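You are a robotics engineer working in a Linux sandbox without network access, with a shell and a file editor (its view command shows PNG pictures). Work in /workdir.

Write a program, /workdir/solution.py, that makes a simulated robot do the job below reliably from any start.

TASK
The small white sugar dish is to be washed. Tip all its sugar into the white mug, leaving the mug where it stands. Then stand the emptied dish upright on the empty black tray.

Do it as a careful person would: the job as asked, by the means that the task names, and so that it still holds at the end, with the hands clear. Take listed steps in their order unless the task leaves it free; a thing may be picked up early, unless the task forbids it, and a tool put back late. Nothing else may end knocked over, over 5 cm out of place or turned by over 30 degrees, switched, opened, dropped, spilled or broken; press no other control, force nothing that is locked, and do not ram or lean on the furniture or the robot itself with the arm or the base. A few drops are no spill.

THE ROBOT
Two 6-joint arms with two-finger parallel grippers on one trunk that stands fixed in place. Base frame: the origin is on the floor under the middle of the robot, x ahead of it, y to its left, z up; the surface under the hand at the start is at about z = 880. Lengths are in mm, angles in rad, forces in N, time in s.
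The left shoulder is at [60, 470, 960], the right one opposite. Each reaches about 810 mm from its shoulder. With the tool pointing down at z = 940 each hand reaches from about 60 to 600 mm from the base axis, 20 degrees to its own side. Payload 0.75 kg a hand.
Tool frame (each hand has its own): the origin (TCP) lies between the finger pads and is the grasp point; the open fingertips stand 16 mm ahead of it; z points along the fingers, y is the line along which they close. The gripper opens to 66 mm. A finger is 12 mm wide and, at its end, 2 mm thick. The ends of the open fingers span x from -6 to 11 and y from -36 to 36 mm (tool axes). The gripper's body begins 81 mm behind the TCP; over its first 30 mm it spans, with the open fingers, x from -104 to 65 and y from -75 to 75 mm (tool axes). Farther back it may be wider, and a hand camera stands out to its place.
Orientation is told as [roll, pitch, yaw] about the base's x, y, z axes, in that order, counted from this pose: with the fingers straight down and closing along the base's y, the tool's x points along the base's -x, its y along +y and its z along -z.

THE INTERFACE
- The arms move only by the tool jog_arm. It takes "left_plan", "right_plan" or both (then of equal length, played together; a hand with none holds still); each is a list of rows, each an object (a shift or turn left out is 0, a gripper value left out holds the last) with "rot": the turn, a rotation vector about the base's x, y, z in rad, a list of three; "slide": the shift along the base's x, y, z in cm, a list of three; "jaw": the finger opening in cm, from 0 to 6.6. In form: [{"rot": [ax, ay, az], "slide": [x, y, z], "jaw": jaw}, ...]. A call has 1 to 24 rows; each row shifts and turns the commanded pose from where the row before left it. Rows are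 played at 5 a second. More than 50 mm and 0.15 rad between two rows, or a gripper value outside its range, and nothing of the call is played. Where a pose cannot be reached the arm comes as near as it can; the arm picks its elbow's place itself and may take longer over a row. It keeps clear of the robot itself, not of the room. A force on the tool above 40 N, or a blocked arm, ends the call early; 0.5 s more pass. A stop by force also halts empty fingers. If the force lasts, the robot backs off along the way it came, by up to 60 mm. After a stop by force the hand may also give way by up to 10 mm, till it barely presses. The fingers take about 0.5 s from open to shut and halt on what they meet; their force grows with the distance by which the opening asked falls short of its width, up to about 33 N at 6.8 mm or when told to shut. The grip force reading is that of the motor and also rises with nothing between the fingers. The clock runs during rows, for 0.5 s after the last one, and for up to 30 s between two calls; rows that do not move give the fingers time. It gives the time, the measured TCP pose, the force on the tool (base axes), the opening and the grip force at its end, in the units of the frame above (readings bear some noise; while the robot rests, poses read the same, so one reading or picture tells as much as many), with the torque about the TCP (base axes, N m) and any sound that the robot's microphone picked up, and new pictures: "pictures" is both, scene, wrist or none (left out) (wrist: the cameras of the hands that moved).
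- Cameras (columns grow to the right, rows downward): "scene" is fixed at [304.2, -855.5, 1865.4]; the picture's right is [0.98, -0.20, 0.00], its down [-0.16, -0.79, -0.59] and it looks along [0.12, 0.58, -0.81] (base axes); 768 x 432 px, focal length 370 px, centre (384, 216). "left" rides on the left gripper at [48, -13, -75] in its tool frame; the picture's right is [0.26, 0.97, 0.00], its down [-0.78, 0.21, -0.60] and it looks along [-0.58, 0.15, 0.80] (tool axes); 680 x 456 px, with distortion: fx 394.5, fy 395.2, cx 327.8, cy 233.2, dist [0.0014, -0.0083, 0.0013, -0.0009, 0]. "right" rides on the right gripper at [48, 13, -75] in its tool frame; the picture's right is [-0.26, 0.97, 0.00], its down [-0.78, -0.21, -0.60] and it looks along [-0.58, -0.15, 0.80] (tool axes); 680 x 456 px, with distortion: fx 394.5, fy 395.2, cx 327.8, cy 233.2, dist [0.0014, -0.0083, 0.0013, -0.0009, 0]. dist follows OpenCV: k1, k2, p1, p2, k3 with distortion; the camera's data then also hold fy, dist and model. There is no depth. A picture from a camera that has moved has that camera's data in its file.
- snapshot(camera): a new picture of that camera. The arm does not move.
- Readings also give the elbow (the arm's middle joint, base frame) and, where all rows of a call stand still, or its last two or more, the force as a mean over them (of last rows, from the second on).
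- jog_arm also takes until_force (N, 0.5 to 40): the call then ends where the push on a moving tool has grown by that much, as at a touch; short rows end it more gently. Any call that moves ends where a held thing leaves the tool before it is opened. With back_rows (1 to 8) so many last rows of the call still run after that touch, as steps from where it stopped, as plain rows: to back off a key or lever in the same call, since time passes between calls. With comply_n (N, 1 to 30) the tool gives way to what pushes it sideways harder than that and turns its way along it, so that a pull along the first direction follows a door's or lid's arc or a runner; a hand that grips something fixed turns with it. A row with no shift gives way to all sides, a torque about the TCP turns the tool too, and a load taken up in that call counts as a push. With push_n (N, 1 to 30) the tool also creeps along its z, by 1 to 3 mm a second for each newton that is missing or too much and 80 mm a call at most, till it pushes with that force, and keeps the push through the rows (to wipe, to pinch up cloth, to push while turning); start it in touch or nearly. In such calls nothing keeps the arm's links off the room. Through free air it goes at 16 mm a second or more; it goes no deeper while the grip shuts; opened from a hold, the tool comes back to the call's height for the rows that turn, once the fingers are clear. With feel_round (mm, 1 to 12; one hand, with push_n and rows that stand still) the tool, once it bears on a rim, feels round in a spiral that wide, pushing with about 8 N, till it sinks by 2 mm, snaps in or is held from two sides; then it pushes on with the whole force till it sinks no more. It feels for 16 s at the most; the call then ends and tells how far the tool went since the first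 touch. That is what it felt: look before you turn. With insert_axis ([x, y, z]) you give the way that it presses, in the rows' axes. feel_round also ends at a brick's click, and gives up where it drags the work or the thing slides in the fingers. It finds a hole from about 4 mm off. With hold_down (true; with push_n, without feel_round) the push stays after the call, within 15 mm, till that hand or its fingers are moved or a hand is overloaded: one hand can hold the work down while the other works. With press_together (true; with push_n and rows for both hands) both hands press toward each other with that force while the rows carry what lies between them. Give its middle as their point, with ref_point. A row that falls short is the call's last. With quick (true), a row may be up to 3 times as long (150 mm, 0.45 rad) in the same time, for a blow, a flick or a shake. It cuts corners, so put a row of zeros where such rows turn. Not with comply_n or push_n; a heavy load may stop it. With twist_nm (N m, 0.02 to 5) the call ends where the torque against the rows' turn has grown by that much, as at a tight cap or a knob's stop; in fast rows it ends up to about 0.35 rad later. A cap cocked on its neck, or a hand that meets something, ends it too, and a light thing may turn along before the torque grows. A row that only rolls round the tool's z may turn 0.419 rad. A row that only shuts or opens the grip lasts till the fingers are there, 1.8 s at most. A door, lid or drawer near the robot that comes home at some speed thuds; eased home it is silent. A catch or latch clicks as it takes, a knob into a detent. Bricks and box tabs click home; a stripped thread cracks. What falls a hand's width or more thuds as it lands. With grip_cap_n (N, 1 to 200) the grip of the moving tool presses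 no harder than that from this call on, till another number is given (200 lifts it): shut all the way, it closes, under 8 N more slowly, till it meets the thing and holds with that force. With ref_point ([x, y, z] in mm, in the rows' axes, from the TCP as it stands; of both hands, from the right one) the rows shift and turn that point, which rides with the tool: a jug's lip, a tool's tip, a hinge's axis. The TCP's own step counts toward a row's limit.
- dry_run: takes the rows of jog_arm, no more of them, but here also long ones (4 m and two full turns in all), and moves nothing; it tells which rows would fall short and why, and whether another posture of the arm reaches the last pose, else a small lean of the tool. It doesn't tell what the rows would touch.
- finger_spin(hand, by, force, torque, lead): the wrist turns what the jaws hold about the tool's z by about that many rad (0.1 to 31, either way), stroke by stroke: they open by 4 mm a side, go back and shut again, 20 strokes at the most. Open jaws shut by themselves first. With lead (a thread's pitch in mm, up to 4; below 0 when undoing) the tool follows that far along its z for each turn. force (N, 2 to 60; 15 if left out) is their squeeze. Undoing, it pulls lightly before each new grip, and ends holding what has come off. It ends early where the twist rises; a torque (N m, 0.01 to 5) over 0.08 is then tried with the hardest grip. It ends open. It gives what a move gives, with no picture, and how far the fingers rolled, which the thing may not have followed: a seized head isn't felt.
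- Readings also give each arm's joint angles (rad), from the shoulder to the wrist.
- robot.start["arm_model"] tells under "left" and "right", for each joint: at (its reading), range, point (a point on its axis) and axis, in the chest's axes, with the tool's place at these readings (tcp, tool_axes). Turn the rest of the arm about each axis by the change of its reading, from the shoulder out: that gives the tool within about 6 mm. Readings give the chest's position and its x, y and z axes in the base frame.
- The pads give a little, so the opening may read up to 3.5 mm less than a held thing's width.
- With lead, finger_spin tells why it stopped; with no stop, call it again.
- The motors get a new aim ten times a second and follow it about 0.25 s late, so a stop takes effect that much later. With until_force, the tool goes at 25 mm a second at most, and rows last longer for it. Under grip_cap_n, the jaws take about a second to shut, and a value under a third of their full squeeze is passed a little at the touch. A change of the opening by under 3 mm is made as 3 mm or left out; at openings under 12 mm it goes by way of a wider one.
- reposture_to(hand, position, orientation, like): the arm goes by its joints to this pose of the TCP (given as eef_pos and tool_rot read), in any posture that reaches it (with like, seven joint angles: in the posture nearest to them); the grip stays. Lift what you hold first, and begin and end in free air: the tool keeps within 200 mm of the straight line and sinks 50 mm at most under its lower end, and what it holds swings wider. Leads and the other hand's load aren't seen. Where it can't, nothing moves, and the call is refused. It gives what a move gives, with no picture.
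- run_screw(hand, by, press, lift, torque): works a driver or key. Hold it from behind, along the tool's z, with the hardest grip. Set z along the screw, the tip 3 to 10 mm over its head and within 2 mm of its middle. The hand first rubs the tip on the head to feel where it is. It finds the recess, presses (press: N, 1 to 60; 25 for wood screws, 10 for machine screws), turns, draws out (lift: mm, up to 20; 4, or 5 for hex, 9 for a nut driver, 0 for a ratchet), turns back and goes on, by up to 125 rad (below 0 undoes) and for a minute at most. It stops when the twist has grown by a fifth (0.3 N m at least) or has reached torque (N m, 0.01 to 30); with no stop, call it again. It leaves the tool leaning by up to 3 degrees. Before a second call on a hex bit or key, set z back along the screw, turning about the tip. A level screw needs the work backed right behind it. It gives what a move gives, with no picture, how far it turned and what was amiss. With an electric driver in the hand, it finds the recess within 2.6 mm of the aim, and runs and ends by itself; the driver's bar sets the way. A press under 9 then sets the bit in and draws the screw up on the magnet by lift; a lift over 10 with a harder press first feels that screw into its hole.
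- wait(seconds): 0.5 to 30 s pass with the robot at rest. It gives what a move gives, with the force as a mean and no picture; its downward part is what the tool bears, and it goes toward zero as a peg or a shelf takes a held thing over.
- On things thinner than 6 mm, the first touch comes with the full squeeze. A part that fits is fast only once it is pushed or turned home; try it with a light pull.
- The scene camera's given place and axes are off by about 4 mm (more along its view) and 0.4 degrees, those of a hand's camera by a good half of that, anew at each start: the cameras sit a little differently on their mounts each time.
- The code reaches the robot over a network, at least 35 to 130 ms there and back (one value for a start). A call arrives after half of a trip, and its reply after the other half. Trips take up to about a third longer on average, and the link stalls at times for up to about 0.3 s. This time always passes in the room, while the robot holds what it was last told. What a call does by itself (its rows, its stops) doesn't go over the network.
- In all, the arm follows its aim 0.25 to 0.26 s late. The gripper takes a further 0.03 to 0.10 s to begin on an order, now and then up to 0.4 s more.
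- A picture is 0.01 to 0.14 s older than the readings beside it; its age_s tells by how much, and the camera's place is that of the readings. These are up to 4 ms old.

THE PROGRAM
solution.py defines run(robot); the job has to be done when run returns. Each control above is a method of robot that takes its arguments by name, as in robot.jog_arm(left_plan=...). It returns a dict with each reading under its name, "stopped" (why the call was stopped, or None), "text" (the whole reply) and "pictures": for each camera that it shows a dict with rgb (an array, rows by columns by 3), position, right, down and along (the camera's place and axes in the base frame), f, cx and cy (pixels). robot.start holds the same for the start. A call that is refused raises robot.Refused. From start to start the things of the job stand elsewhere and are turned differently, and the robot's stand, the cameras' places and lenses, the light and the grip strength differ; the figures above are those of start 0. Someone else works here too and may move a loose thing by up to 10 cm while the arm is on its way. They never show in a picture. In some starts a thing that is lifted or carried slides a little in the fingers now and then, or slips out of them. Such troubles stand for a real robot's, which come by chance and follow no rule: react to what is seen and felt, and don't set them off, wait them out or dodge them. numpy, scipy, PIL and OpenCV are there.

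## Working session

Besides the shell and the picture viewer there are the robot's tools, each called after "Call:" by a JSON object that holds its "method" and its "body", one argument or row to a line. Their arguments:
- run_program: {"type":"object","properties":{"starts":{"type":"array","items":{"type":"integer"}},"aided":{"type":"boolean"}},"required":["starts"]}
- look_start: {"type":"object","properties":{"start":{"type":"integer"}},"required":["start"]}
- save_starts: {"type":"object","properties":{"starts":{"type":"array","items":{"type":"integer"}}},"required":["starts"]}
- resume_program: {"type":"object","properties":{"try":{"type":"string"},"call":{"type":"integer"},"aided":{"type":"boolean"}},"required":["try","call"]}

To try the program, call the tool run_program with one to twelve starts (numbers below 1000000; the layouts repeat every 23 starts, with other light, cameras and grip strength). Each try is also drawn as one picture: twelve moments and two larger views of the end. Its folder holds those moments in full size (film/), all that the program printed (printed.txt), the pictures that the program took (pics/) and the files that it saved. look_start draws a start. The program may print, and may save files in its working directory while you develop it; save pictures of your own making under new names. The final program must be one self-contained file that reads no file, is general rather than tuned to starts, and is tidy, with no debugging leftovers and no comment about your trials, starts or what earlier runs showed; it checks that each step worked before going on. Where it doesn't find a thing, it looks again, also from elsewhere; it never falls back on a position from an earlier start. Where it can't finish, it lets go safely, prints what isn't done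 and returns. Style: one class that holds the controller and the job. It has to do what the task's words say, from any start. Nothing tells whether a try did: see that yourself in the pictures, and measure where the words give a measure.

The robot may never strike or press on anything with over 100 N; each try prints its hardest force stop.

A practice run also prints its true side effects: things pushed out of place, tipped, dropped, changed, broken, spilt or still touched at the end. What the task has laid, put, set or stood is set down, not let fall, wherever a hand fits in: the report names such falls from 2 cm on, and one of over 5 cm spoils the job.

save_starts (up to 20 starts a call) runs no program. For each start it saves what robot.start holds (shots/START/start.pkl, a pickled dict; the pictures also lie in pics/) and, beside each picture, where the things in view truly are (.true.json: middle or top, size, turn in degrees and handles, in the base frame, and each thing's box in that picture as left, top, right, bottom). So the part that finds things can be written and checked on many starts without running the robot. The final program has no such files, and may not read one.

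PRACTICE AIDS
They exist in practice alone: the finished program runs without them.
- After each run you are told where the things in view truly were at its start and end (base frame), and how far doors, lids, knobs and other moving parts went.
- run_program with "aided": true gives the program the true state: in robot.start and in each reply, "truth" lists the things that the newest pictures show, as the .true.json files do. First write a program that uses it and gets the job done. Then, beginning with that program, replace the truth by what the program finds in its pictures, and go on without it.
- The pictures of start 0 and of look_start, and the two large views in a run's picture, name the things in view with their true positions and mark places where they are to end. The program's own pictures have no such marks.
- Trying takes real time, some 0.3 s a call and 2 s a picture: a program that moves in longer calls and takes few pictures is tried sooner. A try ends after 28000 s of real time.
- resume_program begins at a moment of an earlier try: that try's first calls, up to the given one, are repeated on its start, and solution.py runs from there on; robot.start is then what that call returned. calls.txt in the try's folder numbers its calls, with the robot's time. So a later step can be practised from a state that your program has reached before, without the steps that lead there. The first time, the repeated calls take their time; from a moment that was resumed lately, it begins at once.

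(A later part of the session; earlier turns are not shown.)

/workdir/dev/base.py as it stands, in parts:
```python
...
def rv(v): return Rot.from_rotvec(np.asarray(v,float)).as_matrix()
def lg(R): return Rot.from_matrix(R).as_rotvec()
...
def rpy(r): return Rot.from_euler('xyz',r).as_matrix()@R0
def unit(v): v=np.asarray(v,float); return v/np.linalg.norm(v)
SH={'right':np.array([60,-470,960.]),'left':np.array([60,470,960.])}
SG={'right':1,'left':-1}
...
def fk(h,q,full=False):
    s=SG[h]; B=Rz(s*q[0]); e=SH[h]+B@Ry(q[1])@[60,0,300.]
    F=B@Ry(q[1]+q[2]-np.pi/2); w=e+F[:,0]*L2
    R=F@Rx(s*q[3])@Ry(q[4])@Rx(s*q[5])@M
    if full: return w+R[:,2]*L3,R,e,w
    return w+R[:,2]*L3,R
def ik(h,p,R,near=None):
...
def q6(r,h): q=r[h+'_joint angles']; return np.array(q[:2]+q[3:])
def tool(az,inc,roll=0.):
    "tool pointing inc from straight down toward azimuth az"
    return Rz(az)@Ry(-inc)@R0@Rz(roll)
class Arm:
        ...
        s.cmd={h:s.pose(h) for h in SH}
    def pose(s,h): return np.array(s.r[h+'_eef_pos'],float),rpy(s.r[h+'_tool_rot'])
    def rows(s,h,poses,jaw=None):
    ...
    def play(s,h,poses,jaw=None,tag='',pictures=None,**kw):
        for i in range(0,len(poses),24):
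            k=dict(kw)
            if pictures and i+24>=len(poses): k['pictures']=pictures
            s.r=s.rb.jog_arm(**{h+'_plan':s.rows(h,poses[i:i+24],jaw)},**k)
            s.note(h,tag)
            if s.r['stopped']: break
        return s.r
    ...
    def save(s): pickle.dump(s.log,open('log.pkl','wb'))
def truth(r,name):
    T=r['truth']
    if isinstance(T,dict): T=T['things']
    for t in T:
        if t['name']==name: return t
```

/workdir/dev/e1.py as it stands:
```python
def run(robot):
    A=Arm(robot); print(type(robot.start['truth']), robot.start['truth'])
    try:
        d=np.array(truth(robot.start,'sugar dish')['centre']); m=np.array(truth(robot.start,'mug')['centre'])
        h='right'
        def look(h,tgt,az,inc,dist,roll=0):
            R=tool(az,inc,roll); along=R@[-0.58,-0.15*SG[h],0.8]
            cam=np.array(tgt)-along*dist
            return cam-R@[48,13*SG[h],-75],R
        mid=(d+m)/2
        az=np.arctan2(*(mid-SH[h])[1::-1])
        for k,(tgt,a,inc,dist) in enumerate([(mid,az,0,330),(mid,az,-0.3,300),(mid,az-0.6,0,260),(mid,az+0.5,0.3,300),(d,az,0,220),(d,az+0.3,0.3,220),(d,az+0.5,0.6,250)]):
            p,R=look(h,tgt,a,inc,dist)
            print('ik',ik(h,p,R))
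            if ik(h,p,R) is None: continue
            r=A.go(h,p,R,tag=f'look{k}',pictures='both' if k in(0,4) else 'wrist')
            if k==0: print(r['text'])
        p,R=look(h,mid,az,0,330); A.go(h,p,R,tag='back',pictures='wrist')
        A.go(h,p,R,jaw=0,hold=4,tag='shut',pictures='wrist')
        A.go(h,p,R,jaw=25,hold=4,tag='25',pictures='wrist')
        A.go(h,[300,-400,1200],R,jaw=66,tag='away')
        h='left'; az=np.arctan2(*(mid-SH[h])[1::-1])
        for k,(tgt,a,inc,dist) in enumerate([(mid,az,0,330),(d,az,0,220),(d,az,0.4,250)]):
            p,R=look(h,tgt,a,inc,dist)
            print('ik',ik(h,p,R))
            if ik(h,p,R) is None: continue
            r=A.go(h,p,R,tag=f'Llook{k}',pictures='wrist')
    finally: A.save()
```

View /tmp/a.png

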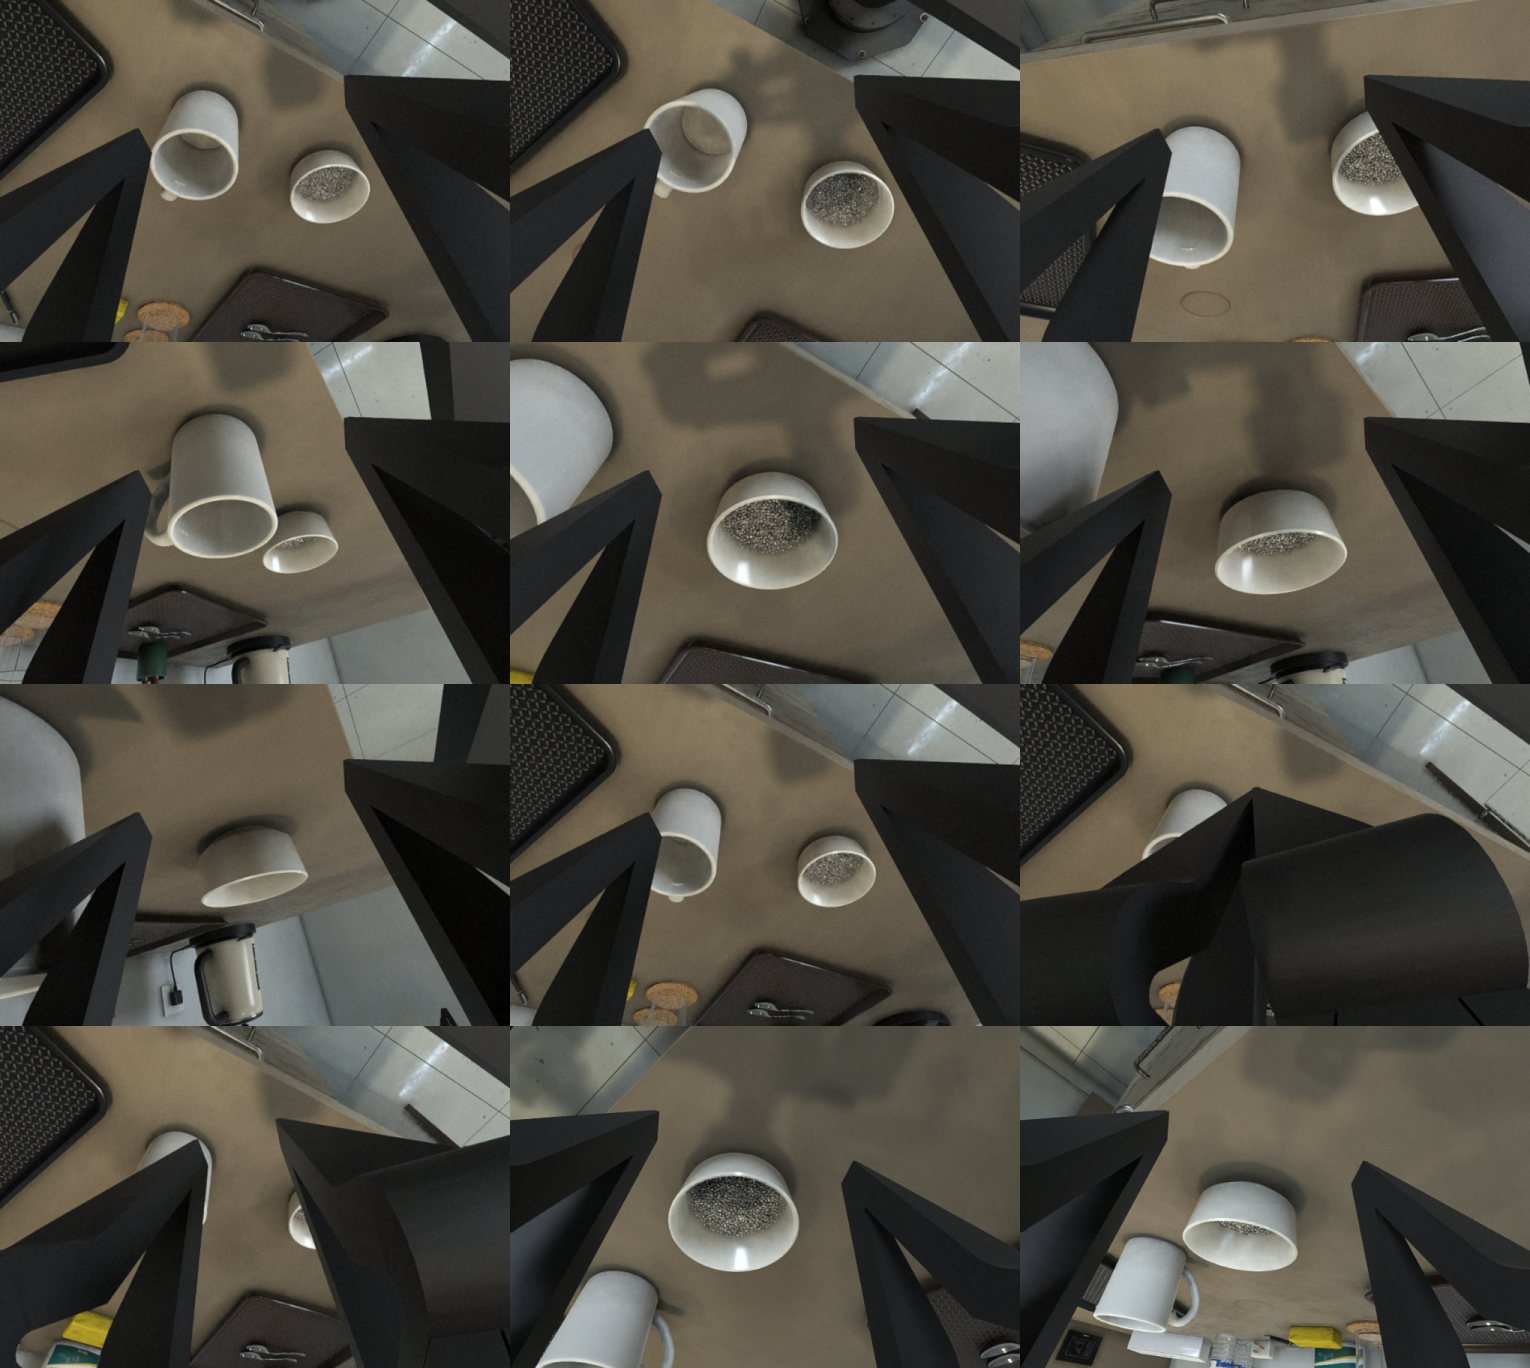

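```bash
cd /workdir && python3 -c "
import sys; sys.path.insert(0,'dev')
from base import *
L=pickle.load(open('runs/003_start1/log.pkl','rb'))
D={r['tag']:r for r in L}
def crop(t,c,x,y,w=220,h=190): return cv2.resize(D[t]['pictures'][c]['rgb'][y:y+h,x:x+w],None,fx=3.4,fy=3.4,interpolation=cv2.INTER_CUBIC)
a=crop('look4','right',240,155); b=crop('look6','right',230,150); c=crop('Llook1','left',190,155); d=crop('Llook2','left',190,170)
cv2.imwrite('/tmp/a.png',np.vstack([np.hstack([a,b]),np.hstack([c,d])])[...,::-1])
"
```

```text
(no output)
```

View /tmp/a.png

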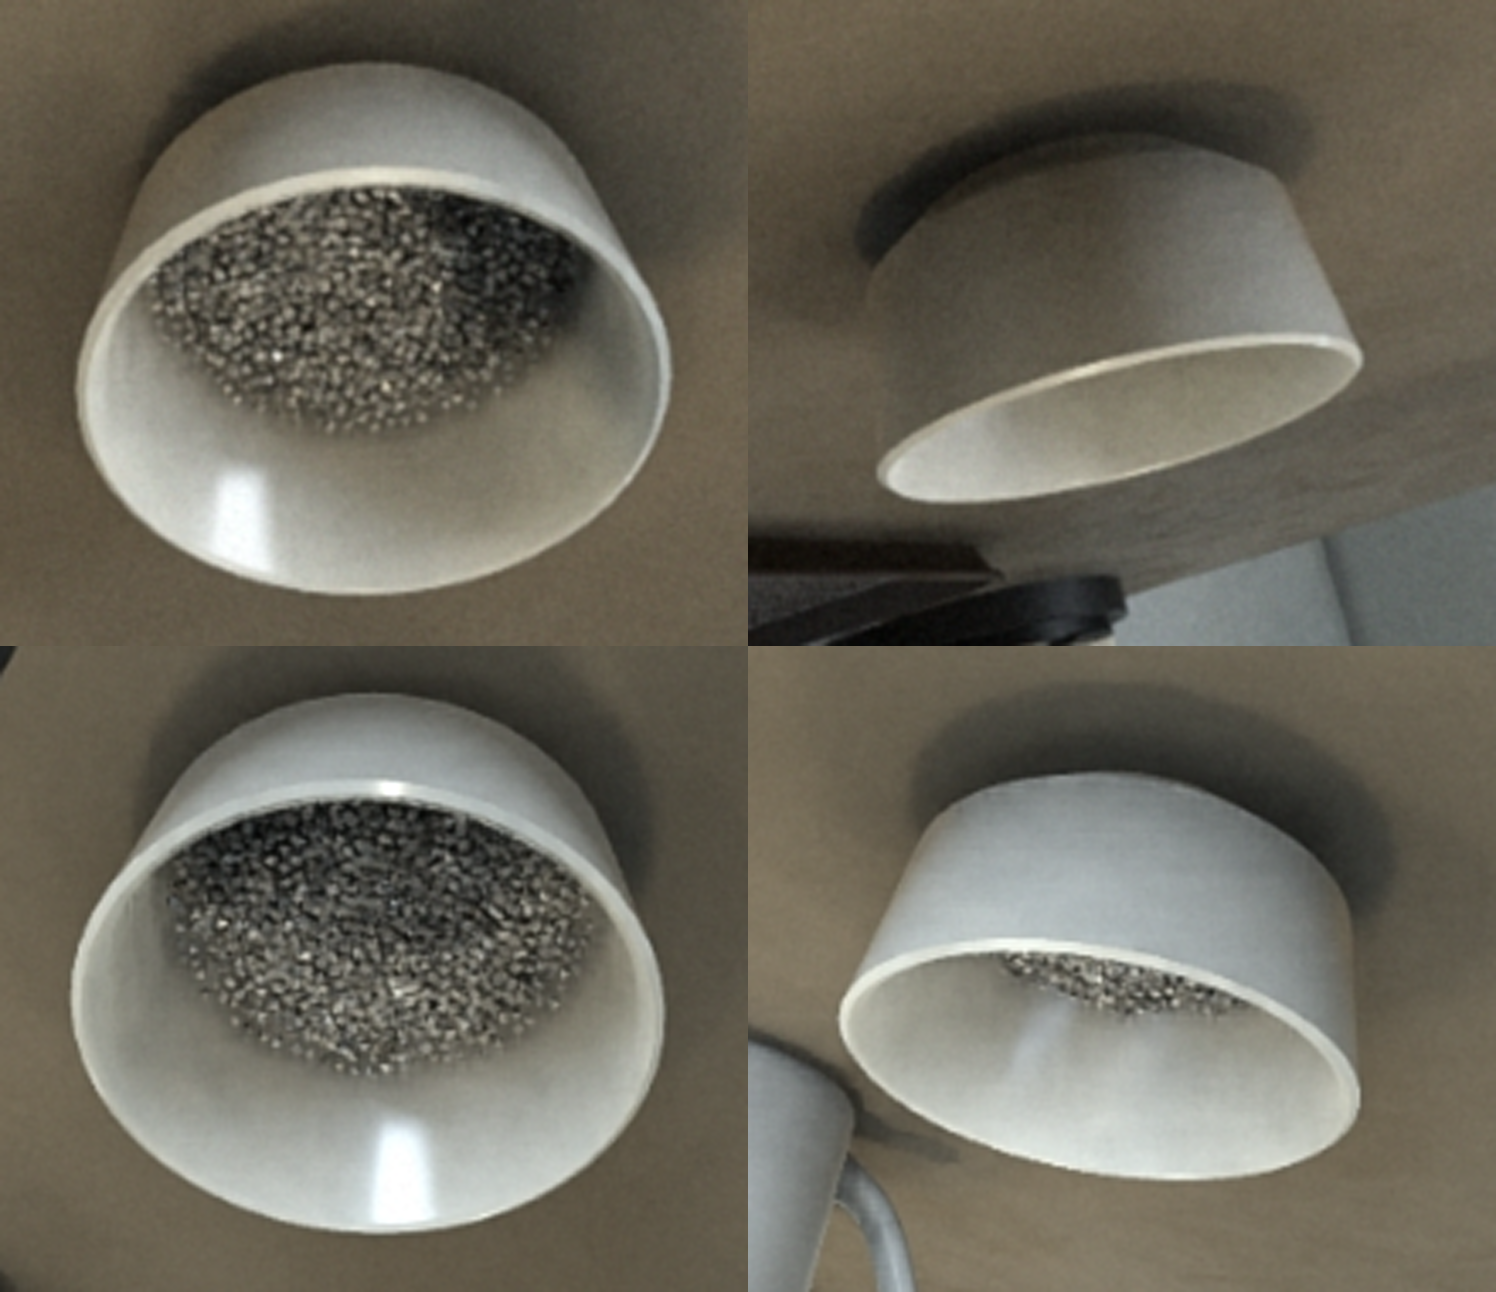

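```bash
cd /workdir && cat > dev/vis.py <<'EOF'
import numpy as np, cv2
from scipy.ndimage import map_coordinates, gaussian_filter, gaussian_filter1d
from scipy.optimize import least_squares
from base import *
class Cam:
    def __init__(s,p):
        s.rgb=p['rgb']; s.pos=np.array(p['position'],float)
        A=np.array([p['right'],p['down'],p['along']],float).T
        U,_,V=np.linalg.svd(A); s.R=U@V
        s.f=np.array([p['f'],p.get('fy',p['f'])]); s.c=np.array([p['cx'],p['cy']]); s.d=np.array(p.get('dist',[0]*5),float)
        s.g=np.log(s.rgb.astype(np.float32).mean(2)+10)
    def proj(s,P,R=None,pos=None):
        X=(np.asarray(P,float)-(s.pos if pos is None else pos))@(s.R if R is None else R)
        x=X[...,0]/X[...,2]; y=X[...,1]/X[...,2]; r=x*x+y*y; k1,k2,p1,p2,k3=s.d
        k=1+r*(k1+r*(k2+r*k3))
        return np.stack([x*k+2*p1*x*y+p2*(r+2*x*x),y*k+p1*(r+2*y*y)+2*p2*x*y],-1)*s.f+s.c
    def samp(s,uv,img=None): return map_coordinates(s.g if img is None else img,[uv[...,1],uv[...,0]],order=1,mode='nearest')
def circ(c,r,n=90,ax=(0,0,1)):
    ax=unit(ax); u=unit(np.cross(ax,[1,0.01,0])); v=np.cross(ax,u); a=np.arange(n)*2*np.pi/n
    return np.array(c,float)+r*(np.cos(a)[:,None]*u+np.sin(a)[:,None]*v)
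def normals(uv):
    t=np.roll(uv,-1,0)-np.roll(uv,1,0); n=np.stack([t[:,1],-t[:,0]],1); n/=np.linalg.norm(n,axis=1)[:,None]
    return n*np.sign(((uv-uv.mean(0))*n).sum())
def edges(cam,uv,n,w):
    o=np.arange(-w-2,w+2.01,0.25); P=cam.samp(uv[:,None]+o[None,:,None]*n[:,None])
    G=-gaussian_filter1d(P,3,axis=1,order=1)*4; G[:,np.abs(o)>w]=-1
    k=G.argmax(1); return uv+o[k][:,None]*n, G.max(1)
def draw(im,uv,col,S=1):
    for u in uv: cv2.circle(im,(int((u[0]+.5)*S*16-8),int((u[1]+.5)*S*16-8)),12,col,-1,cv2.LINE_AA,4)
EOF
cat > dev/t1.py <<'EOF'
import sys; sys.path.insert(0,'/workdir/dev')
from vis import *
L=pickle.load(open('runs/003_start1/log.pkl','rb'))
ims=[]
for r in L:
    for c,p in r.get('pictures',{}).items():
        if c=='scene' or r['tag'] in('shut','25'): continue
        cam=Cam(p); d=truth(r,'sugar dish')['centre'][:2]+[925]; m=truth(r,'mug')['centre'][:2]+[968]
        C=[circ(d,43.3),circ(m,37)]
        im=cam.rgb.copy()
        for P in C: draw(im,cam.proj(P),(255,0,0))
        # coarse shift
        gx=cv2.Sobel(cv2.GaussianBlur(cam.g,(0,0),1.5),cv2.CV_32F,1,0); gy=cv2.Sobel(cv2.GaussianBlur(cam.g,(0,0),1.5),cv2.CV_32F,0,1)
        T=[]
        for P in C:
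            uv=cam.proj(P); n=normals(uv); sh=np.stack(np.meshgrid(np.arange(-50,51.,1),np.arange(-50,51.,1)),-1)
            best=None
            for sc in (0.94,0.97,1,1.03,1.06):
                u2=uv.mean(0)+(uv-uv.mean(0))*sc
                Q=u2+sh[...,None,:]; S=np.tanh(-(cam.samp(Q,gx)*n[:,0]+cam.samp(Q,gy)*n[:,1])*4).mean(-1)
                i=np.unravel_index(S.argmax(),S.shape)
                if best is None or S[i]>best[0]: best=(S[i],u2+sh[i],n)
            T.append(best)
        use=[i for i in (0,1) if T[i][0]>0.5]
        x=np.zeros(6); U={i:T[i][1] for i in use}; N={i:T[i][2] for i in use}
        tcp=np.array(r[c+'_eef_pos'])
        def pose(x): D=rv(x[3:]); return D@cam.R, tcp+D@(cam.pos-tcp)+x[:3]
        for w in (5,4,3,2,2):
            E={i:edges(cam,U[i],N[i],w) for i in use}
            def res(x): return np.concatenate([((cam.proj(C[i],*pose(x))-E[i][0])*N[i]).sum(1)*np.clip(E[i][1]/0.05,0,1)*(cam.samp(U[i]-3*N[i])>4) for i in use]+[x[:3]/30,x[3:]/0.2])
            o=least_squares(res,x,loss='cauchy',f_scale=0.5,x_scale=[1,1,1,.005,.005,.005]); x=o.x
            U={i:cam.proj(C[i],*pose(x)) for i in use}; N={i:normals(U[i]) for i in use}
        Rt=rpy(r[c+'_tool_rot'])
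        print(r['tag'],use,np.round([t[0] for t in T],2),'dTCP',x[:3].round(1),'rot base',np.degrees(x[3:]).round(1),'rot tool',np.degrees(Rt.T@x[3:]).round(1),'rms',np.median(np.abs(o.fun)).round(2))
        for P in C: draw(im,cam.proj(P,*pose(x)),(0,255,0))
        ims.append(im)
ims=[ims[i] for i in (0,2,3,4,7,9)]
cv2.imwrite('/tmp/a.png',np.vstack([np.hstack(ims[i:i+2]) for i in range(0,len(ims),2)])[...,::-1])
EOF
python3 dev/t1.py
```

```text
look0 [0, 1] [0.99 0.9 ] dTCP [ 27.1 -12.1  -5.3] rot base [ 1.4  0.7 -0.8] rot tool [-1.4 -0.6  0.8] rms 0.3
look1 [0, 1] [1.   0.63] dTCP [ 21.1 -11.4  -5.7] rot base [ 0.9  0.2 -1.3] rot tool [-1.1 -0.5  1. ] rms 0.24
look2 [0, 1] [0.54 0.61] dTCP [11.2 -8.5 10.3] rot base [ 1.   2.8 -2.2] rot tool [-1.7  2.5  2.2] rms 0.2
look3 [0, 1] [0.88 0.6 ] dTCP [30.7  1.8 -7.1] rot base [ 0.7  1.9 -0.2] rot tool [-1.8 -0.3  0.8] rms 0.27
look4 [0] [0.97 0.22] dTCP [10.4  0.1 -7.3] rot base [ 0.1 -0.9 -1. ] rot tool [ 0.6 -0.6  1. ] rms 0.01
look5 [0] [0.83 0.2 ] dTCP [12.9  4.6 -3.7] rot base [ 0.4  1.4 -1.2] rot tool [-1.   0.2  1.6] rms 0.23
look6 [0] [0.71 0.32] dTCP [11.6  8.8 -0.5] rot base [-0.2  3.8 -1.8] rot tool [-1.9  0.9  3.6] rms 0.04
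back [0, 1] [0.98 0.55] dTCP [23.6 -2.2 -5.3] rot base [ 0.1  0.1 -2. ] rot tool [-0.1 -0.   2. ] rms 0.06
Llook1 [0] [0.95 0.2 ] dTCP [ 7.1  4.4 -1.6] rot base [0.3 0.2 1.6] rot tool [ 0.1  0.4 -1.6] rms 0.03
Llook2 [0, 1] [0.79 0.65] dTCP [-5.4 -9.4 -0.9] rot base [-1.   2.5 10.2] rot tool [ -1.2   0.4 -10.4] rms 0.32
```

View /tmp/a.png

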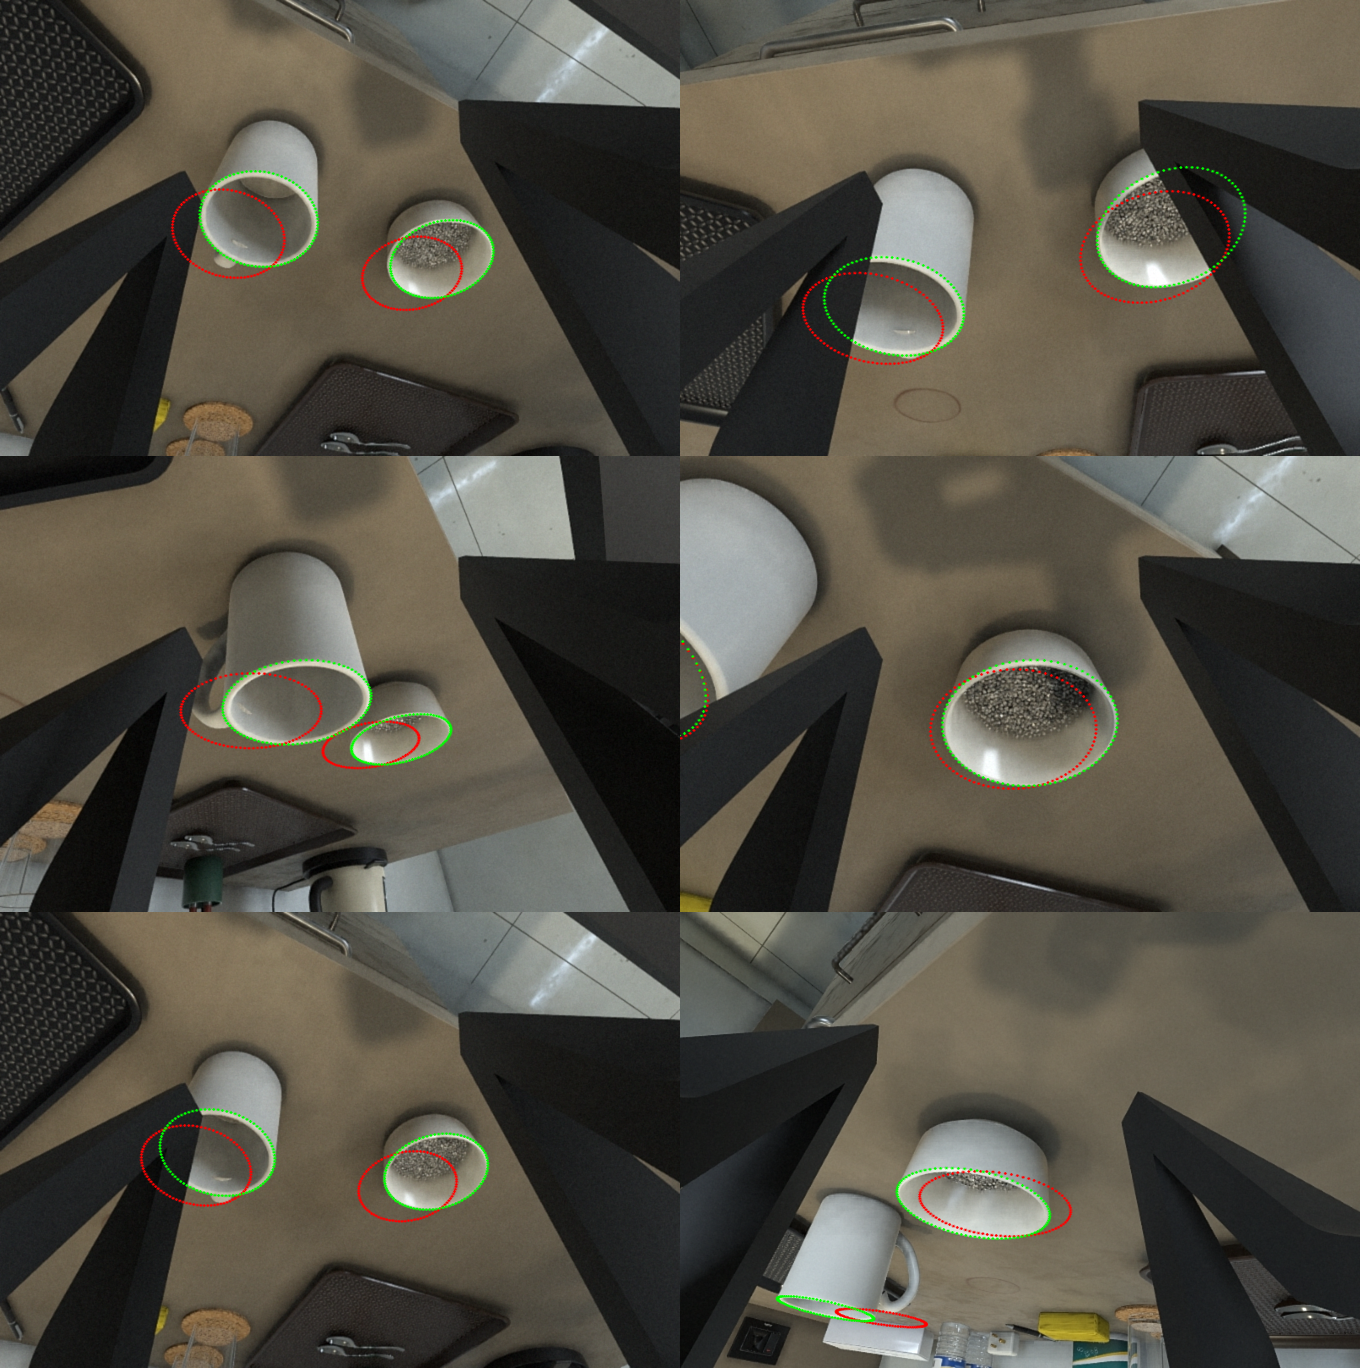

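```bash
cd /workdir && cat > dev/t2.py <<'EOF'
exec(open('/workdir/dev/t1.py').read().replace("        Rt=rpy(r[c+'_tool_rot'])","        OBS.append((r,c,cam,[(i,(d,m)[i],E[i][0],N[i],np.clip(E[i][1]/0.05,0,1)*(cam.samp(U[i]-3*N[i])>4)*(np.abs(((U[i]-E[i][0])*N[i]).sum(1))<1.2)) for i in use]))\n        Rt=rpy(r[c+'_tool_rot'])").replace('ims=[]\n','ims=[];OBS=[]\n'))
O=[o for o in OBS if o[1]=='right']
def camposes(x,k):
    r,c,cam,_=O[k]; p,R=np.array(r[c+'_eef_pos']),rpy(r[c+'_tool_rot']); q=ik(c,p,R,q6(r,c))
    p1,R1=fk(c,q+x[:6]+x[14+6*k:20+6*k]); D=R1@R.T
    return D@cam.R@rv(x[8:11]),p1+D@(cam.pos-p)+R1@x[11:14],p1-p,lg(D)
def res(x,sp):
    out=[]
    for k,(r,c,cam,Es) in enumerate(O):
        Rc,pc,_,_=camposes(x,k)
        for i,cen,E,N,W in Es: out.append(((cam.proj(circ(cen,(43.3,37)[i]+x[6+i]),Rc,pc)-E)*N).sum(1)*W/0.7)
    return np.concatenate(out+[x[:6]/0.1,x[6:8]/2,x[8:11]/0.004,x[11:14]/2,x[14:]/sp])
for sp in (1e-4,0.004,0.02):
    o=least_squares(res,np.zeros(14+6*len(O)),args=(sp,),x_scale='jac')
    print(sp,o.cost,np.degrees(o.x[:6]).round(2),o.x[6:8].round(2),np.degrees(o.x[8:11]).round(2),o.x[11:14].round(1))
    for k in range(len(O)):
        _,_,dp,dr=camposes(o.x,k); print('  ',O[k][0]['tag'],np.degrees(o.x[14+6*k:20+6*k]).round(1),dp.round(1),np.degrees(dr).round(1))
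EOF
python3 dev/t2.py | tail -27
```

```text
0.0001 6274.458800680788 [ 1.39  3.43 -3.24 -1.91  1.32  4.35] [1.45 2.43] [-0.92  0.21  0.39] [  6.8 -11.8 -11.3]
   look0 [-0.1  0.   0.  -0.   0.   0. ] [ 5.8 11.2 -5.6] [-2.4 -0.7 -3.3]
   look1 [-0. -0. -0. -0. -0. -0.] [  1.5  10.2 -11.4] [-3.  -1.5 -3.4]
   look2 [-0.1 -0.  -0.  -0.  -0.   0. ] [ 2.5 11.5 -8.8] [-2.1 -1.1 -3.1]
   look3 [-0.1  0.   0.  -0.1 -0.   0. ] [ 9.1  7.6 -4.2] [-2.2  1.6 -2.3]
   look4 [ 0.1  0.1  0.   0.1 -0.  -0. ] [ -0.4  11.6 -12. ] [-2.2 -0.7 -2.7]
   look5 [ 0.1 -0.  -0.   0.   0.  -0. ] [ 1.4 12.9 -9.4] [-1.8  0.6 -1.9]
   look6 [ 0.  -0.1 -0.1  0.  -0.  -0. ] [ 2.2 13.6 -6.8] [-1.2  2.5 -0.5]
   back [ 0.   0.1  0.1  0.   0.  -0. ] [ 5.3 11.9 -5.1] [-2.3 -0.5 -3.2]
0.004 372.81287487111865 [-0.06  2.4  -2.7  -0.18  1.16  1.14] [0.5  1.02] [-0.26  0.49  0.59] [  1.3 -16.1  -1.6]
   look0 [-1.  -0.2  0.1  0.1 -0.1 -0.5] [11.1  2.8 -0.6] [-0.6  0.3 -1.7]
   look1 [-0.1 -0.2 -0.2 -0.7 -0.  -0.1] [ 6.5  3.  -4. ] [-1.  -0.6 -1.3]
   look2 [-0.5 -0.6 -0.5  0.9  0.3 -0.3] [5.9 6.  2.8] [ 0.3  0.7 -1.4]
   look3 [-0.8  0.7  0.1  0.5 -0.3 -0.9] [12.4  2.9 -3.3] [-0.3  1.4 -0.9]
   look4 [ 1.  -0.2  0.3 -0.5 -0.3 -0. ] [-0.6  8.9 -5.6] [-0.9 -0.2 -0.2]
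   look5 [ 0.7 -0.4  0.4  0.4 -0.  -0.1] [-0.3  9.5 -3.4] [-0.4  1.  -0.3]
   look6 [ 0.4  0.2 -0.4  0.1  1.4  0.9] [ 1.8 10.4 -2. ] [-0.3  2.8  0.2]
   back [ 0.3  0.7  0.1 -0.8 -1.   1.2] [10.  10.6 -5.6] [-1.  -0.4 -2.2]
0.02 121.94430910999608 [-1.77  2.07 -2.69  0.35  1.16 -0.4 ] [0.41 0.63] [0.05 0.12 0.17] [ 1.1 -5.3  1.9]
   look0 [-1.9 -0.6  0.8  0.4 -1.  -1.8] [21.3 -6.1  0.3] [ 0.6  0.4 -1.3]
   look1 [-0.1 -0.2 -0.3 -0.8 -0.3 -0.2] [16.  -4.4 -1.5] [ 0.  -0.4 -1.4]
   look2 [-0.3 -1.6  0.1  1.3  0.9  0.1] [ 9.9 -3.6  9.4] [ 0.8  1.5 -1.8]
   look3 [-1.   2.6 -1.6  1.3  0.3 -1.9] [24.1  1.1 -2.3] [ 0.5  1.6 -0.5]
   look4 [ 1.5 -1.   1.8 -1.2 -1.6  0.2] [ 7.2  2.3 -3.7] [-0.1 -0.9 -0. ]
   look5 [ 0.9 -0.2  0.1  0.9  0.   0. ] [ 8.2  5.4 -0.4] [ 0.3  1.2 -0.8]
   look6 [ 0.6  0.8 -1.8 -0.8  3.4  2.7] [9.8 6.2 2.5] [-0.3  3.5 -0.3]
   back [ 0.2  0.1  0.7 -1.1 -1.7  0.9] [17.4  2.9 -3.3] [-0.2 -0.7 -2.1]
```

```bash
cd /workdir && cat >> dev/base.py <<'EOF'
def jline(h,q0,q1,step=30,astep=0.12):
    n=1
    while True:
        L=[fk(h,q0+(q1-q0)*k/n) for k in range(n+1)]
        if all(np.linalg.norm(a[0]-b[0])<=step and np.linalg.norm(lg(a[1]@b[1].T))<=astep for a,b in zip(L,L[1:])): return L[1:]
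        n+=1
def jgo(A,h,q1,hold=2,step=30,astep=0.12,**kw):
    q0=ik(h,*A.cmd[h],q6(A.r,h)); L=jline(h,q0,np.array(q1),step,astep); return A.play(h,L+[L[-1]]*hold,**kw)
EOF
cat > dev/e2.py <<'EOF'
def run(robot):
    A=Arm(robot)
    try:
        d=np.array(truth(robot.start,'sugar dish')['centre']); m=np.array(truth(robot.start,'mug')['centre'])
        h='right'
        def look(h,tgt,az,inc,dist,roll=0):
            R=tool(az,inc,roll); along=R@[-0.58,-0.15*SG[h],0.8]
            cam=np.array(tgt)-along*dist
            return cam-R@[48,13*SG[h],-75],R
        mid=(d+m)/2
        az=np.arctan2(*(mid-SH[h])[1::-1])
        q0=ik(h,*look(h,mid,az-0.3,0.1,350)); q0[3]=0
        jgo(A,h,q0,tag='base',pictures='wrist')
        for j in range(6):
            for a in (0.15,0,-0.15,0):
                q=q0.copy(); q[j]+=a*(3 if j==5 else 1)
                jgo(A,h,q,tag=f'j{j}_{a}',pictures='wrist')
        for a in (0.01,0.02,0.03,0.04,0.05,0.04,0.03,0.02,0.01,0,-0.01,-0.02,-0.03,-0.04):
            jgo(A,h,q0+a,tag=f'all_{a}',pictures='wrist')
        for k,(a,inc,dist,roll) in enumerate([(0,0.5,380,1.0),(0,0.9,380,2.0),(0.5,0.7,380,1.5),(0,0.5,380,-1.0),(0,0.9,380,-2.0),(-0.5,0.7,380,-1.5)]):
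            q=ik(h,*look(h,mid,az+a,inc,dist,roll),q0)
            if q is not None and fk(h,q)[0][2]>1030: jgo(A,h,q,tag=f'wide{k}',pictures='wrist')
        jgo(A,h,q0,tag='base',pictures='wrist')
    finally: A.save()
EOF
cat dev/base.py dev/e2.py > solution.py
```

```text
(no output)
```

Call:
{"method": "run_program", "body": {
  "starts": [1,16],
  "aided": true
}}

```text
start 1: the program ran to its end; ended at 74 s after 47 calls; force stops 0; side effects: none; picture: runs/004_start1/film.png
truly, at the start (base frame, mm): sugar dish middle [386.0, -11.0, 903.0], turned 111.0 degrees; mug middle [400.0, -170.0, 924.0], turned -10.0 degrees; black tray top [449.0, -453.0, 884.0], turned -28.0 degrees; serving tray middle [449.0, -453.0, 889.0], turned -28.0 degrees; kettle switch middle [633.0, 413.0, 918.0], turned to 0.0 degrees (shut 0.0, open 14.0); kettle lid middle [731.0, 465.0, 1095.0], turned to -0.0 degrees (shut 0.0, open 82.0)
truly, at the end (base frame, mm): sugar dish middle [386.0, -11.0, 903.0], turned 111.0 degrees; mug middle [400.0, -170.0, 924.0], turned -10.0 degrees; black tray top [449.0, -453.0, 884.0], turned -28.0 degrees; serving tray middle [449.0, -453.0, 889.0], turned -28.0 degrees; kettle switch middle [633.0, 413.0, 918.0], turned to 0.0 degrees (shut 0.0, open 14.0); kettle lid middle [731.0, 465.0, 1095.0], turned to -0.0 degrees (shut 0.0, open 82.0)
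truly, parts that move: kettle switch turns from 0 (shut) to 14 (open) degrees: 0 at the start, 0 to 0 on the way, 0 at the end; kettle lid turns from 0 (shut) to 82 (open) degrees: -0 at the start, -0 to -0 on the way, -0 at the end
[ 1.16 -0.    1.52  0.02  1.64  0.6 ] F=[0.9, 1.7, -4.3] w=66.0 g=0.0 stop=None
all_0.01 t=47.9 right p=[ 204.6 -143.3 1083.9] err=[ -3.   -0.1 -11. ] rot=[-2.   1.   0.1] q=[ 1.15 -0.02  1.51  0.01  1.63  0.59] F=[-0.5, 1.6, -5.8] w=66.0 g=0.1 stop=None
all_0 t=49.1 right p=[ 210.9 -142.9 1089.3] err=[ -2.7   0.6 -12.4] rot=[-2.   0.9  0.1] q=[ 1.14 -0.02  1.5   0.    1.62  0.58] F=[-0.2, 2.8, -4.1] w=66.0 g=0.0 stop=None
all_-0.01 t=50.3 right p=[ 217.1 -142.6 1096.5] err=[ -2.5   1.5 -12.2] rot=[-2.1  1.   0.2] q=[ 1.13 -0.03  1.49 -0.01  1.61  0.57] F=[0.6, 3.2, -5.5] w=66.0 g=0.1 stop=None
all_-0.02 t=51.4 right p=[ 224.  -143.  1105.3] err=[ -1.5   1.8 -10.5] rot=[-1.7  0.9  0.2] q=[ 1.12 -0.04  1.47 -0.02  1.6   0.56] F=[1.0, 4.0, -2.0] w=66.0 g=0.1 stop=None
all_-0.03 t=52.6 right p=[ 230.1 -144.7 1111. ] err=[ -1.2   1.1 -12.1] rot=[-1.6  1.1 -0.1] q=[ 1.1  -0.05  1.47 -0.03  1.59  0.55] F=[0.8, 3.5, -4.1] w=66.0 g=0.0 stop=None
all_-0.04 t=53.8 right p=[ 235.2 -144.1 1117.9] err=[ -1.9   2.9 -12.7] rot=[-2.1  1.1  0. ] q=[ 1.1  -0.06  1.45 -0.04  1.58  0.54] F=[0.7, 2.8, -5.7] w=66.0 g=0.0 stop=None
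wide0 t=56.1 right p=[ 160.4  -95.6 1078.7] err=[-0.8  3.1 -8.9] rot=[-1.9 -0.1 -0.2] q=[ 1.45 -0.16  1.76 -0.31  1.17  1.67] F=[1.1, 14.2, 5.3] w=66.0 g=0.0 stop=None
wide1 t=59.1 right p=[ 215.7  -78.7 1133.8] err=[-0.7  3.1 -9.6] rot=[-2.1  0.4 -0.7] q=[ 1.39 -0.25  1.83 -0.57  0.86  2.76] F=[1.1, 13.3, 6.0] w=66.0 g=0.0 stop=None
wide2 t=61.9 right p=[ 195.6 -170.2 1105. ] err=[ 0.4  2.4 -4.1] rot=[-0.7  0.3 -0.4] q=[ 1.02 -0.51  2.05  0.25  0.95  1.1 ] F=[4.5, 11.8, 4.1] w=66.0 g=0.0 stop=None
wide3 t=66.7 right p=[ 334.7 -338.8 1056.1] err=[-1.7  0.1  4. ] rot=[ 0.5  0.5 -0.1] q=[ 0.26 -0.46  2.11  0.31  1.09 -1.67] F=[-0.4, 1.2, 4.4] w=66.0 g=0.0 stop=None
wide4 t=70.5 right p=[ 490.3 -392.1 1181.7] err=[ 59.3 -71.2  83.8] rot=[ 15.9 -17.8 -38. ] q=[ 0.19 -0.38  2.1  -0.62  0.03 -1.3 ] F=[-8.1, -0.6, -1.3] w=66.0 g=0.1 stop=None
wide4 t=71.7 right p=[ 485.  -396.8 1160.2] err=[ 65.7 -70.8  79.5] rot=[ 13.1 -18.6 -37.7] q=[ 0.15 -0.38  2.1   0.37  0.14 -2.35] F=[12.3, 3.5, 1.0] w=66.0 g=0.1 stop=None
wide5 t=72.8 right p=[ 486.5 -388.6 1170.7] err=[214.3 -74.1 118.2] rot=[-10.3 -40.5   4.2] q=[ 0.18 -0.38  2.1   0.1   0.08 -2.02] F=[2.1, -0.5, -0.3] w=66.0 g=0.0 stop=None
base t=73.9 right p=[ 486.  -387.7 1171.2] err=[ 272.4 -244.2   69.5] rot=[-50.6 -71.7  70.4] q=[ 0.19 -0.38  2.1  -0.05  0.08 -1.86] F=[2.7, 0.4, -3.6] w=66.0 g=0.1 stop=None

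start 16: the program ran to its end; ended at 76 s after 47 calls; force stops 0; side effects: none; picture: runs/004_start16/film.png
truly, at the start (base frame, mm): sugar dish middle [402.0, 22.0, 903.0], turned 54.0 degrees; mug middle [458.0, -131.0, 924.0], turned -95.0 degrees; black tray top [496.0, -461.0, 884.0], turned 58.0 degrees; kettle switch middle [634.0, 462.0, 918.0], turned to 0.0 degrees (shut 0.0, open 14.0); serving tray middle [496.0, -461.0, 889.0], turned 58.0 degrees
truly, at the end (base frame, mm): sugar dish middle [402.0, 22.0, 903.0], turned 54.0 degrees; mug middle [458.0, -131.0, 924.0], turned -95.0 degrees; black tray top [496.0, -461.0, 884.0], turned 58.0 degrees; kettle switch middle [634.0, 462.0, 918.0], turned to 0.0 degrees (shut 0.0, open 14.0); serving tray middle [496.0, -461.0, 889.0], turned 58.0 degrees
truly, parts that move: kettle switch turns from 0 (shut) to 14 (open) degrees: 0 at the start, 0 to 0 on the way, 0 at the end; top drawer slides from 0 (shut) to 370 (open) mm: 0 at the start, 0 to 0 on the way, 0 at the end; kettle lid turns from 0 (shut) to 82 (open) degrees: -0 at the start, -0 to -0 on the way, -0 at the end
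  1.2  0.2] q=[1.11 0.17 1.32 0.02 1.67 0.56] F=[-0.8, 1.2, -5.7] w=65.9 g=0.0 stop=None
all_0.01 t=49.6 right p=[ 242.8 -103.7 1079.7] err=[ -1.7   1.5 -14.7] rot=[-1.4  1.1 -0. ] q=[1.1  0.16 1.3  0.02 1.66 0.55] F=[5.2, 10.7, 1.4] w=65.9 g=0.1 stop=None
all_0 t=50.8 right p=[ 249.2 -104.3 1086.6] err=[ -1.7   1.9 -15.1] rot=[-1.7  1.2  0.2] q=[1.09 0.15 1.29 0.   1.65 0.54] F=[4.3, 9.6, 0.3] w=65.9 g=0.1 stop=None
all_-0.01 t=51.9 right p=[ 254.9 -105.6 1092.5] err=[ -2.3   1.7 -16.7] rot=[-2.   1.4  0.3] q=[ 1.08  0.14  1.28 -0.01  1.64  0.53] F=[1.0, 2.8, -6.0] w=65.9 g=0.0 stop=None
all_-0.02 t=53.1 right p=[ 261.9 -106.7 1100. ] err=[ -1.6   1.9 -16.8] rot=[-1.9  1.2 -0. ] q=[ 1.07  0.13  1.27 -0.02  1.63  0.52] F=[0.0, 2.1, -5.9] w=65.9 g=0.1 stop=None
all_-0.03 t=54.3 right p=[ 267.9 -106.9 1109. ] err=[ -1.7   3.3 -15.6] rot=[-1.9  1.2  0.2] q=[ 1.06  0.13  1.25 -0.03  1.62  0.51] F=[2.3, 6.2, -2.2] w=65.9 g=0.1 stop=None
all_-0.04 t=55.4 right p=[ 272.6 -108.6 1116.4] err=[ -3.1   3.4 -16.1] rot=[-2.1  1.5  0.3] q=[ 1.06  0.12  1.25 -0.04  1.62  0.5 ] F=[0.7, 3.1, -6.3] w=65.9 g=0.1 stop=None
wide0 t=57.8 right p=[ 196.7  -59.  1076.5] err=[ -1.4   2.  -11.1] rot=[-2.  -0.1 -0. ] q=[ 1.36 -0.02  1.62 -0.27  1.15  1.58] F=[4.5, 17.3, 6.6] w=65.9 g=0.1 stop=None
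wide1 t=60.8 right p=[ 251.9  -40.  1129.3] err=[ -1.6   4.5 -14.1] rot=[-2.2  0.2 -0.4] q=[ 1.3  -0.1   1.69 -0.52  0.81  2.67] F=[2.1, 16.7, 6.4] w=65.9 g=0.2 stop=None
wide2 t=63.6 right p=[ 231.2 -132.2 1103.4] err=[-0.4  2.9 -5.7] rot=[-0.7  0.2 -0.5] q=[ 0.99 -0.34  1.92  0.28  0.91  1.05] F=[5.4, 13.3, 4.2] w=65.9 g=0.2 stop=None
wide3 t=68.2 right p=[ 370.3 -301.9 1057.2] err=[-1.3  0.6  5.1] rot=[0.5 0.6 0.2] q=[ 0.36 -0.3   1.98  0.27  1.04 -1.57] F=[-0.5, 1.8, 4.1] w=65.9 g=0.0 stop=None
wide4 t=71.6 right p=[ 520.2 -341.8 1177.4] err=[ 65.6 -51.6  96.7] rot=[ 20.5 -19.8 -36.1] q=[ 0.28 -0.24  1.98 -0.65  0.04 -1.21] F=[-4.9, 0.9, 1.7] w=65.9 g=0.2 stop=None
wide4 t=72.5 right p=[ 520.3 -341.7 1177.4] err=[ 65.7 -51.5  96.7] rot=[ 20.7 -19.6 -36.1] q=[ 0.28 -0.24  1.98 -0.64  0.04 -1.22] F=[-4.7, -0.1, 2.7] w=65.9 g=0.1 stop=None
wide5 t=73.3 right p=[ 520.2 -340.5 1178.3] err=[212.7 -62.9 125.8] rot=[ -5.8 -42.    6.2] q=[ 0.28 -0.24  1.98 -0.61  0.04 -1.25] F=[-8.2, -1.9, -0.9] w=65.9 g=0.1 stop=None
base t=76.2 right p=[ 496.5 -213.3 1221.1] err=[ 245.6 -107.1  119.4] rot=[-37.  -31.3  27.4] q=[ 0.81  0.61  0.28 -0.81  1.88 -0.69] F=[-8.5, -10.3, -7.0] w=65.9 g=0.1 stop=None
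```

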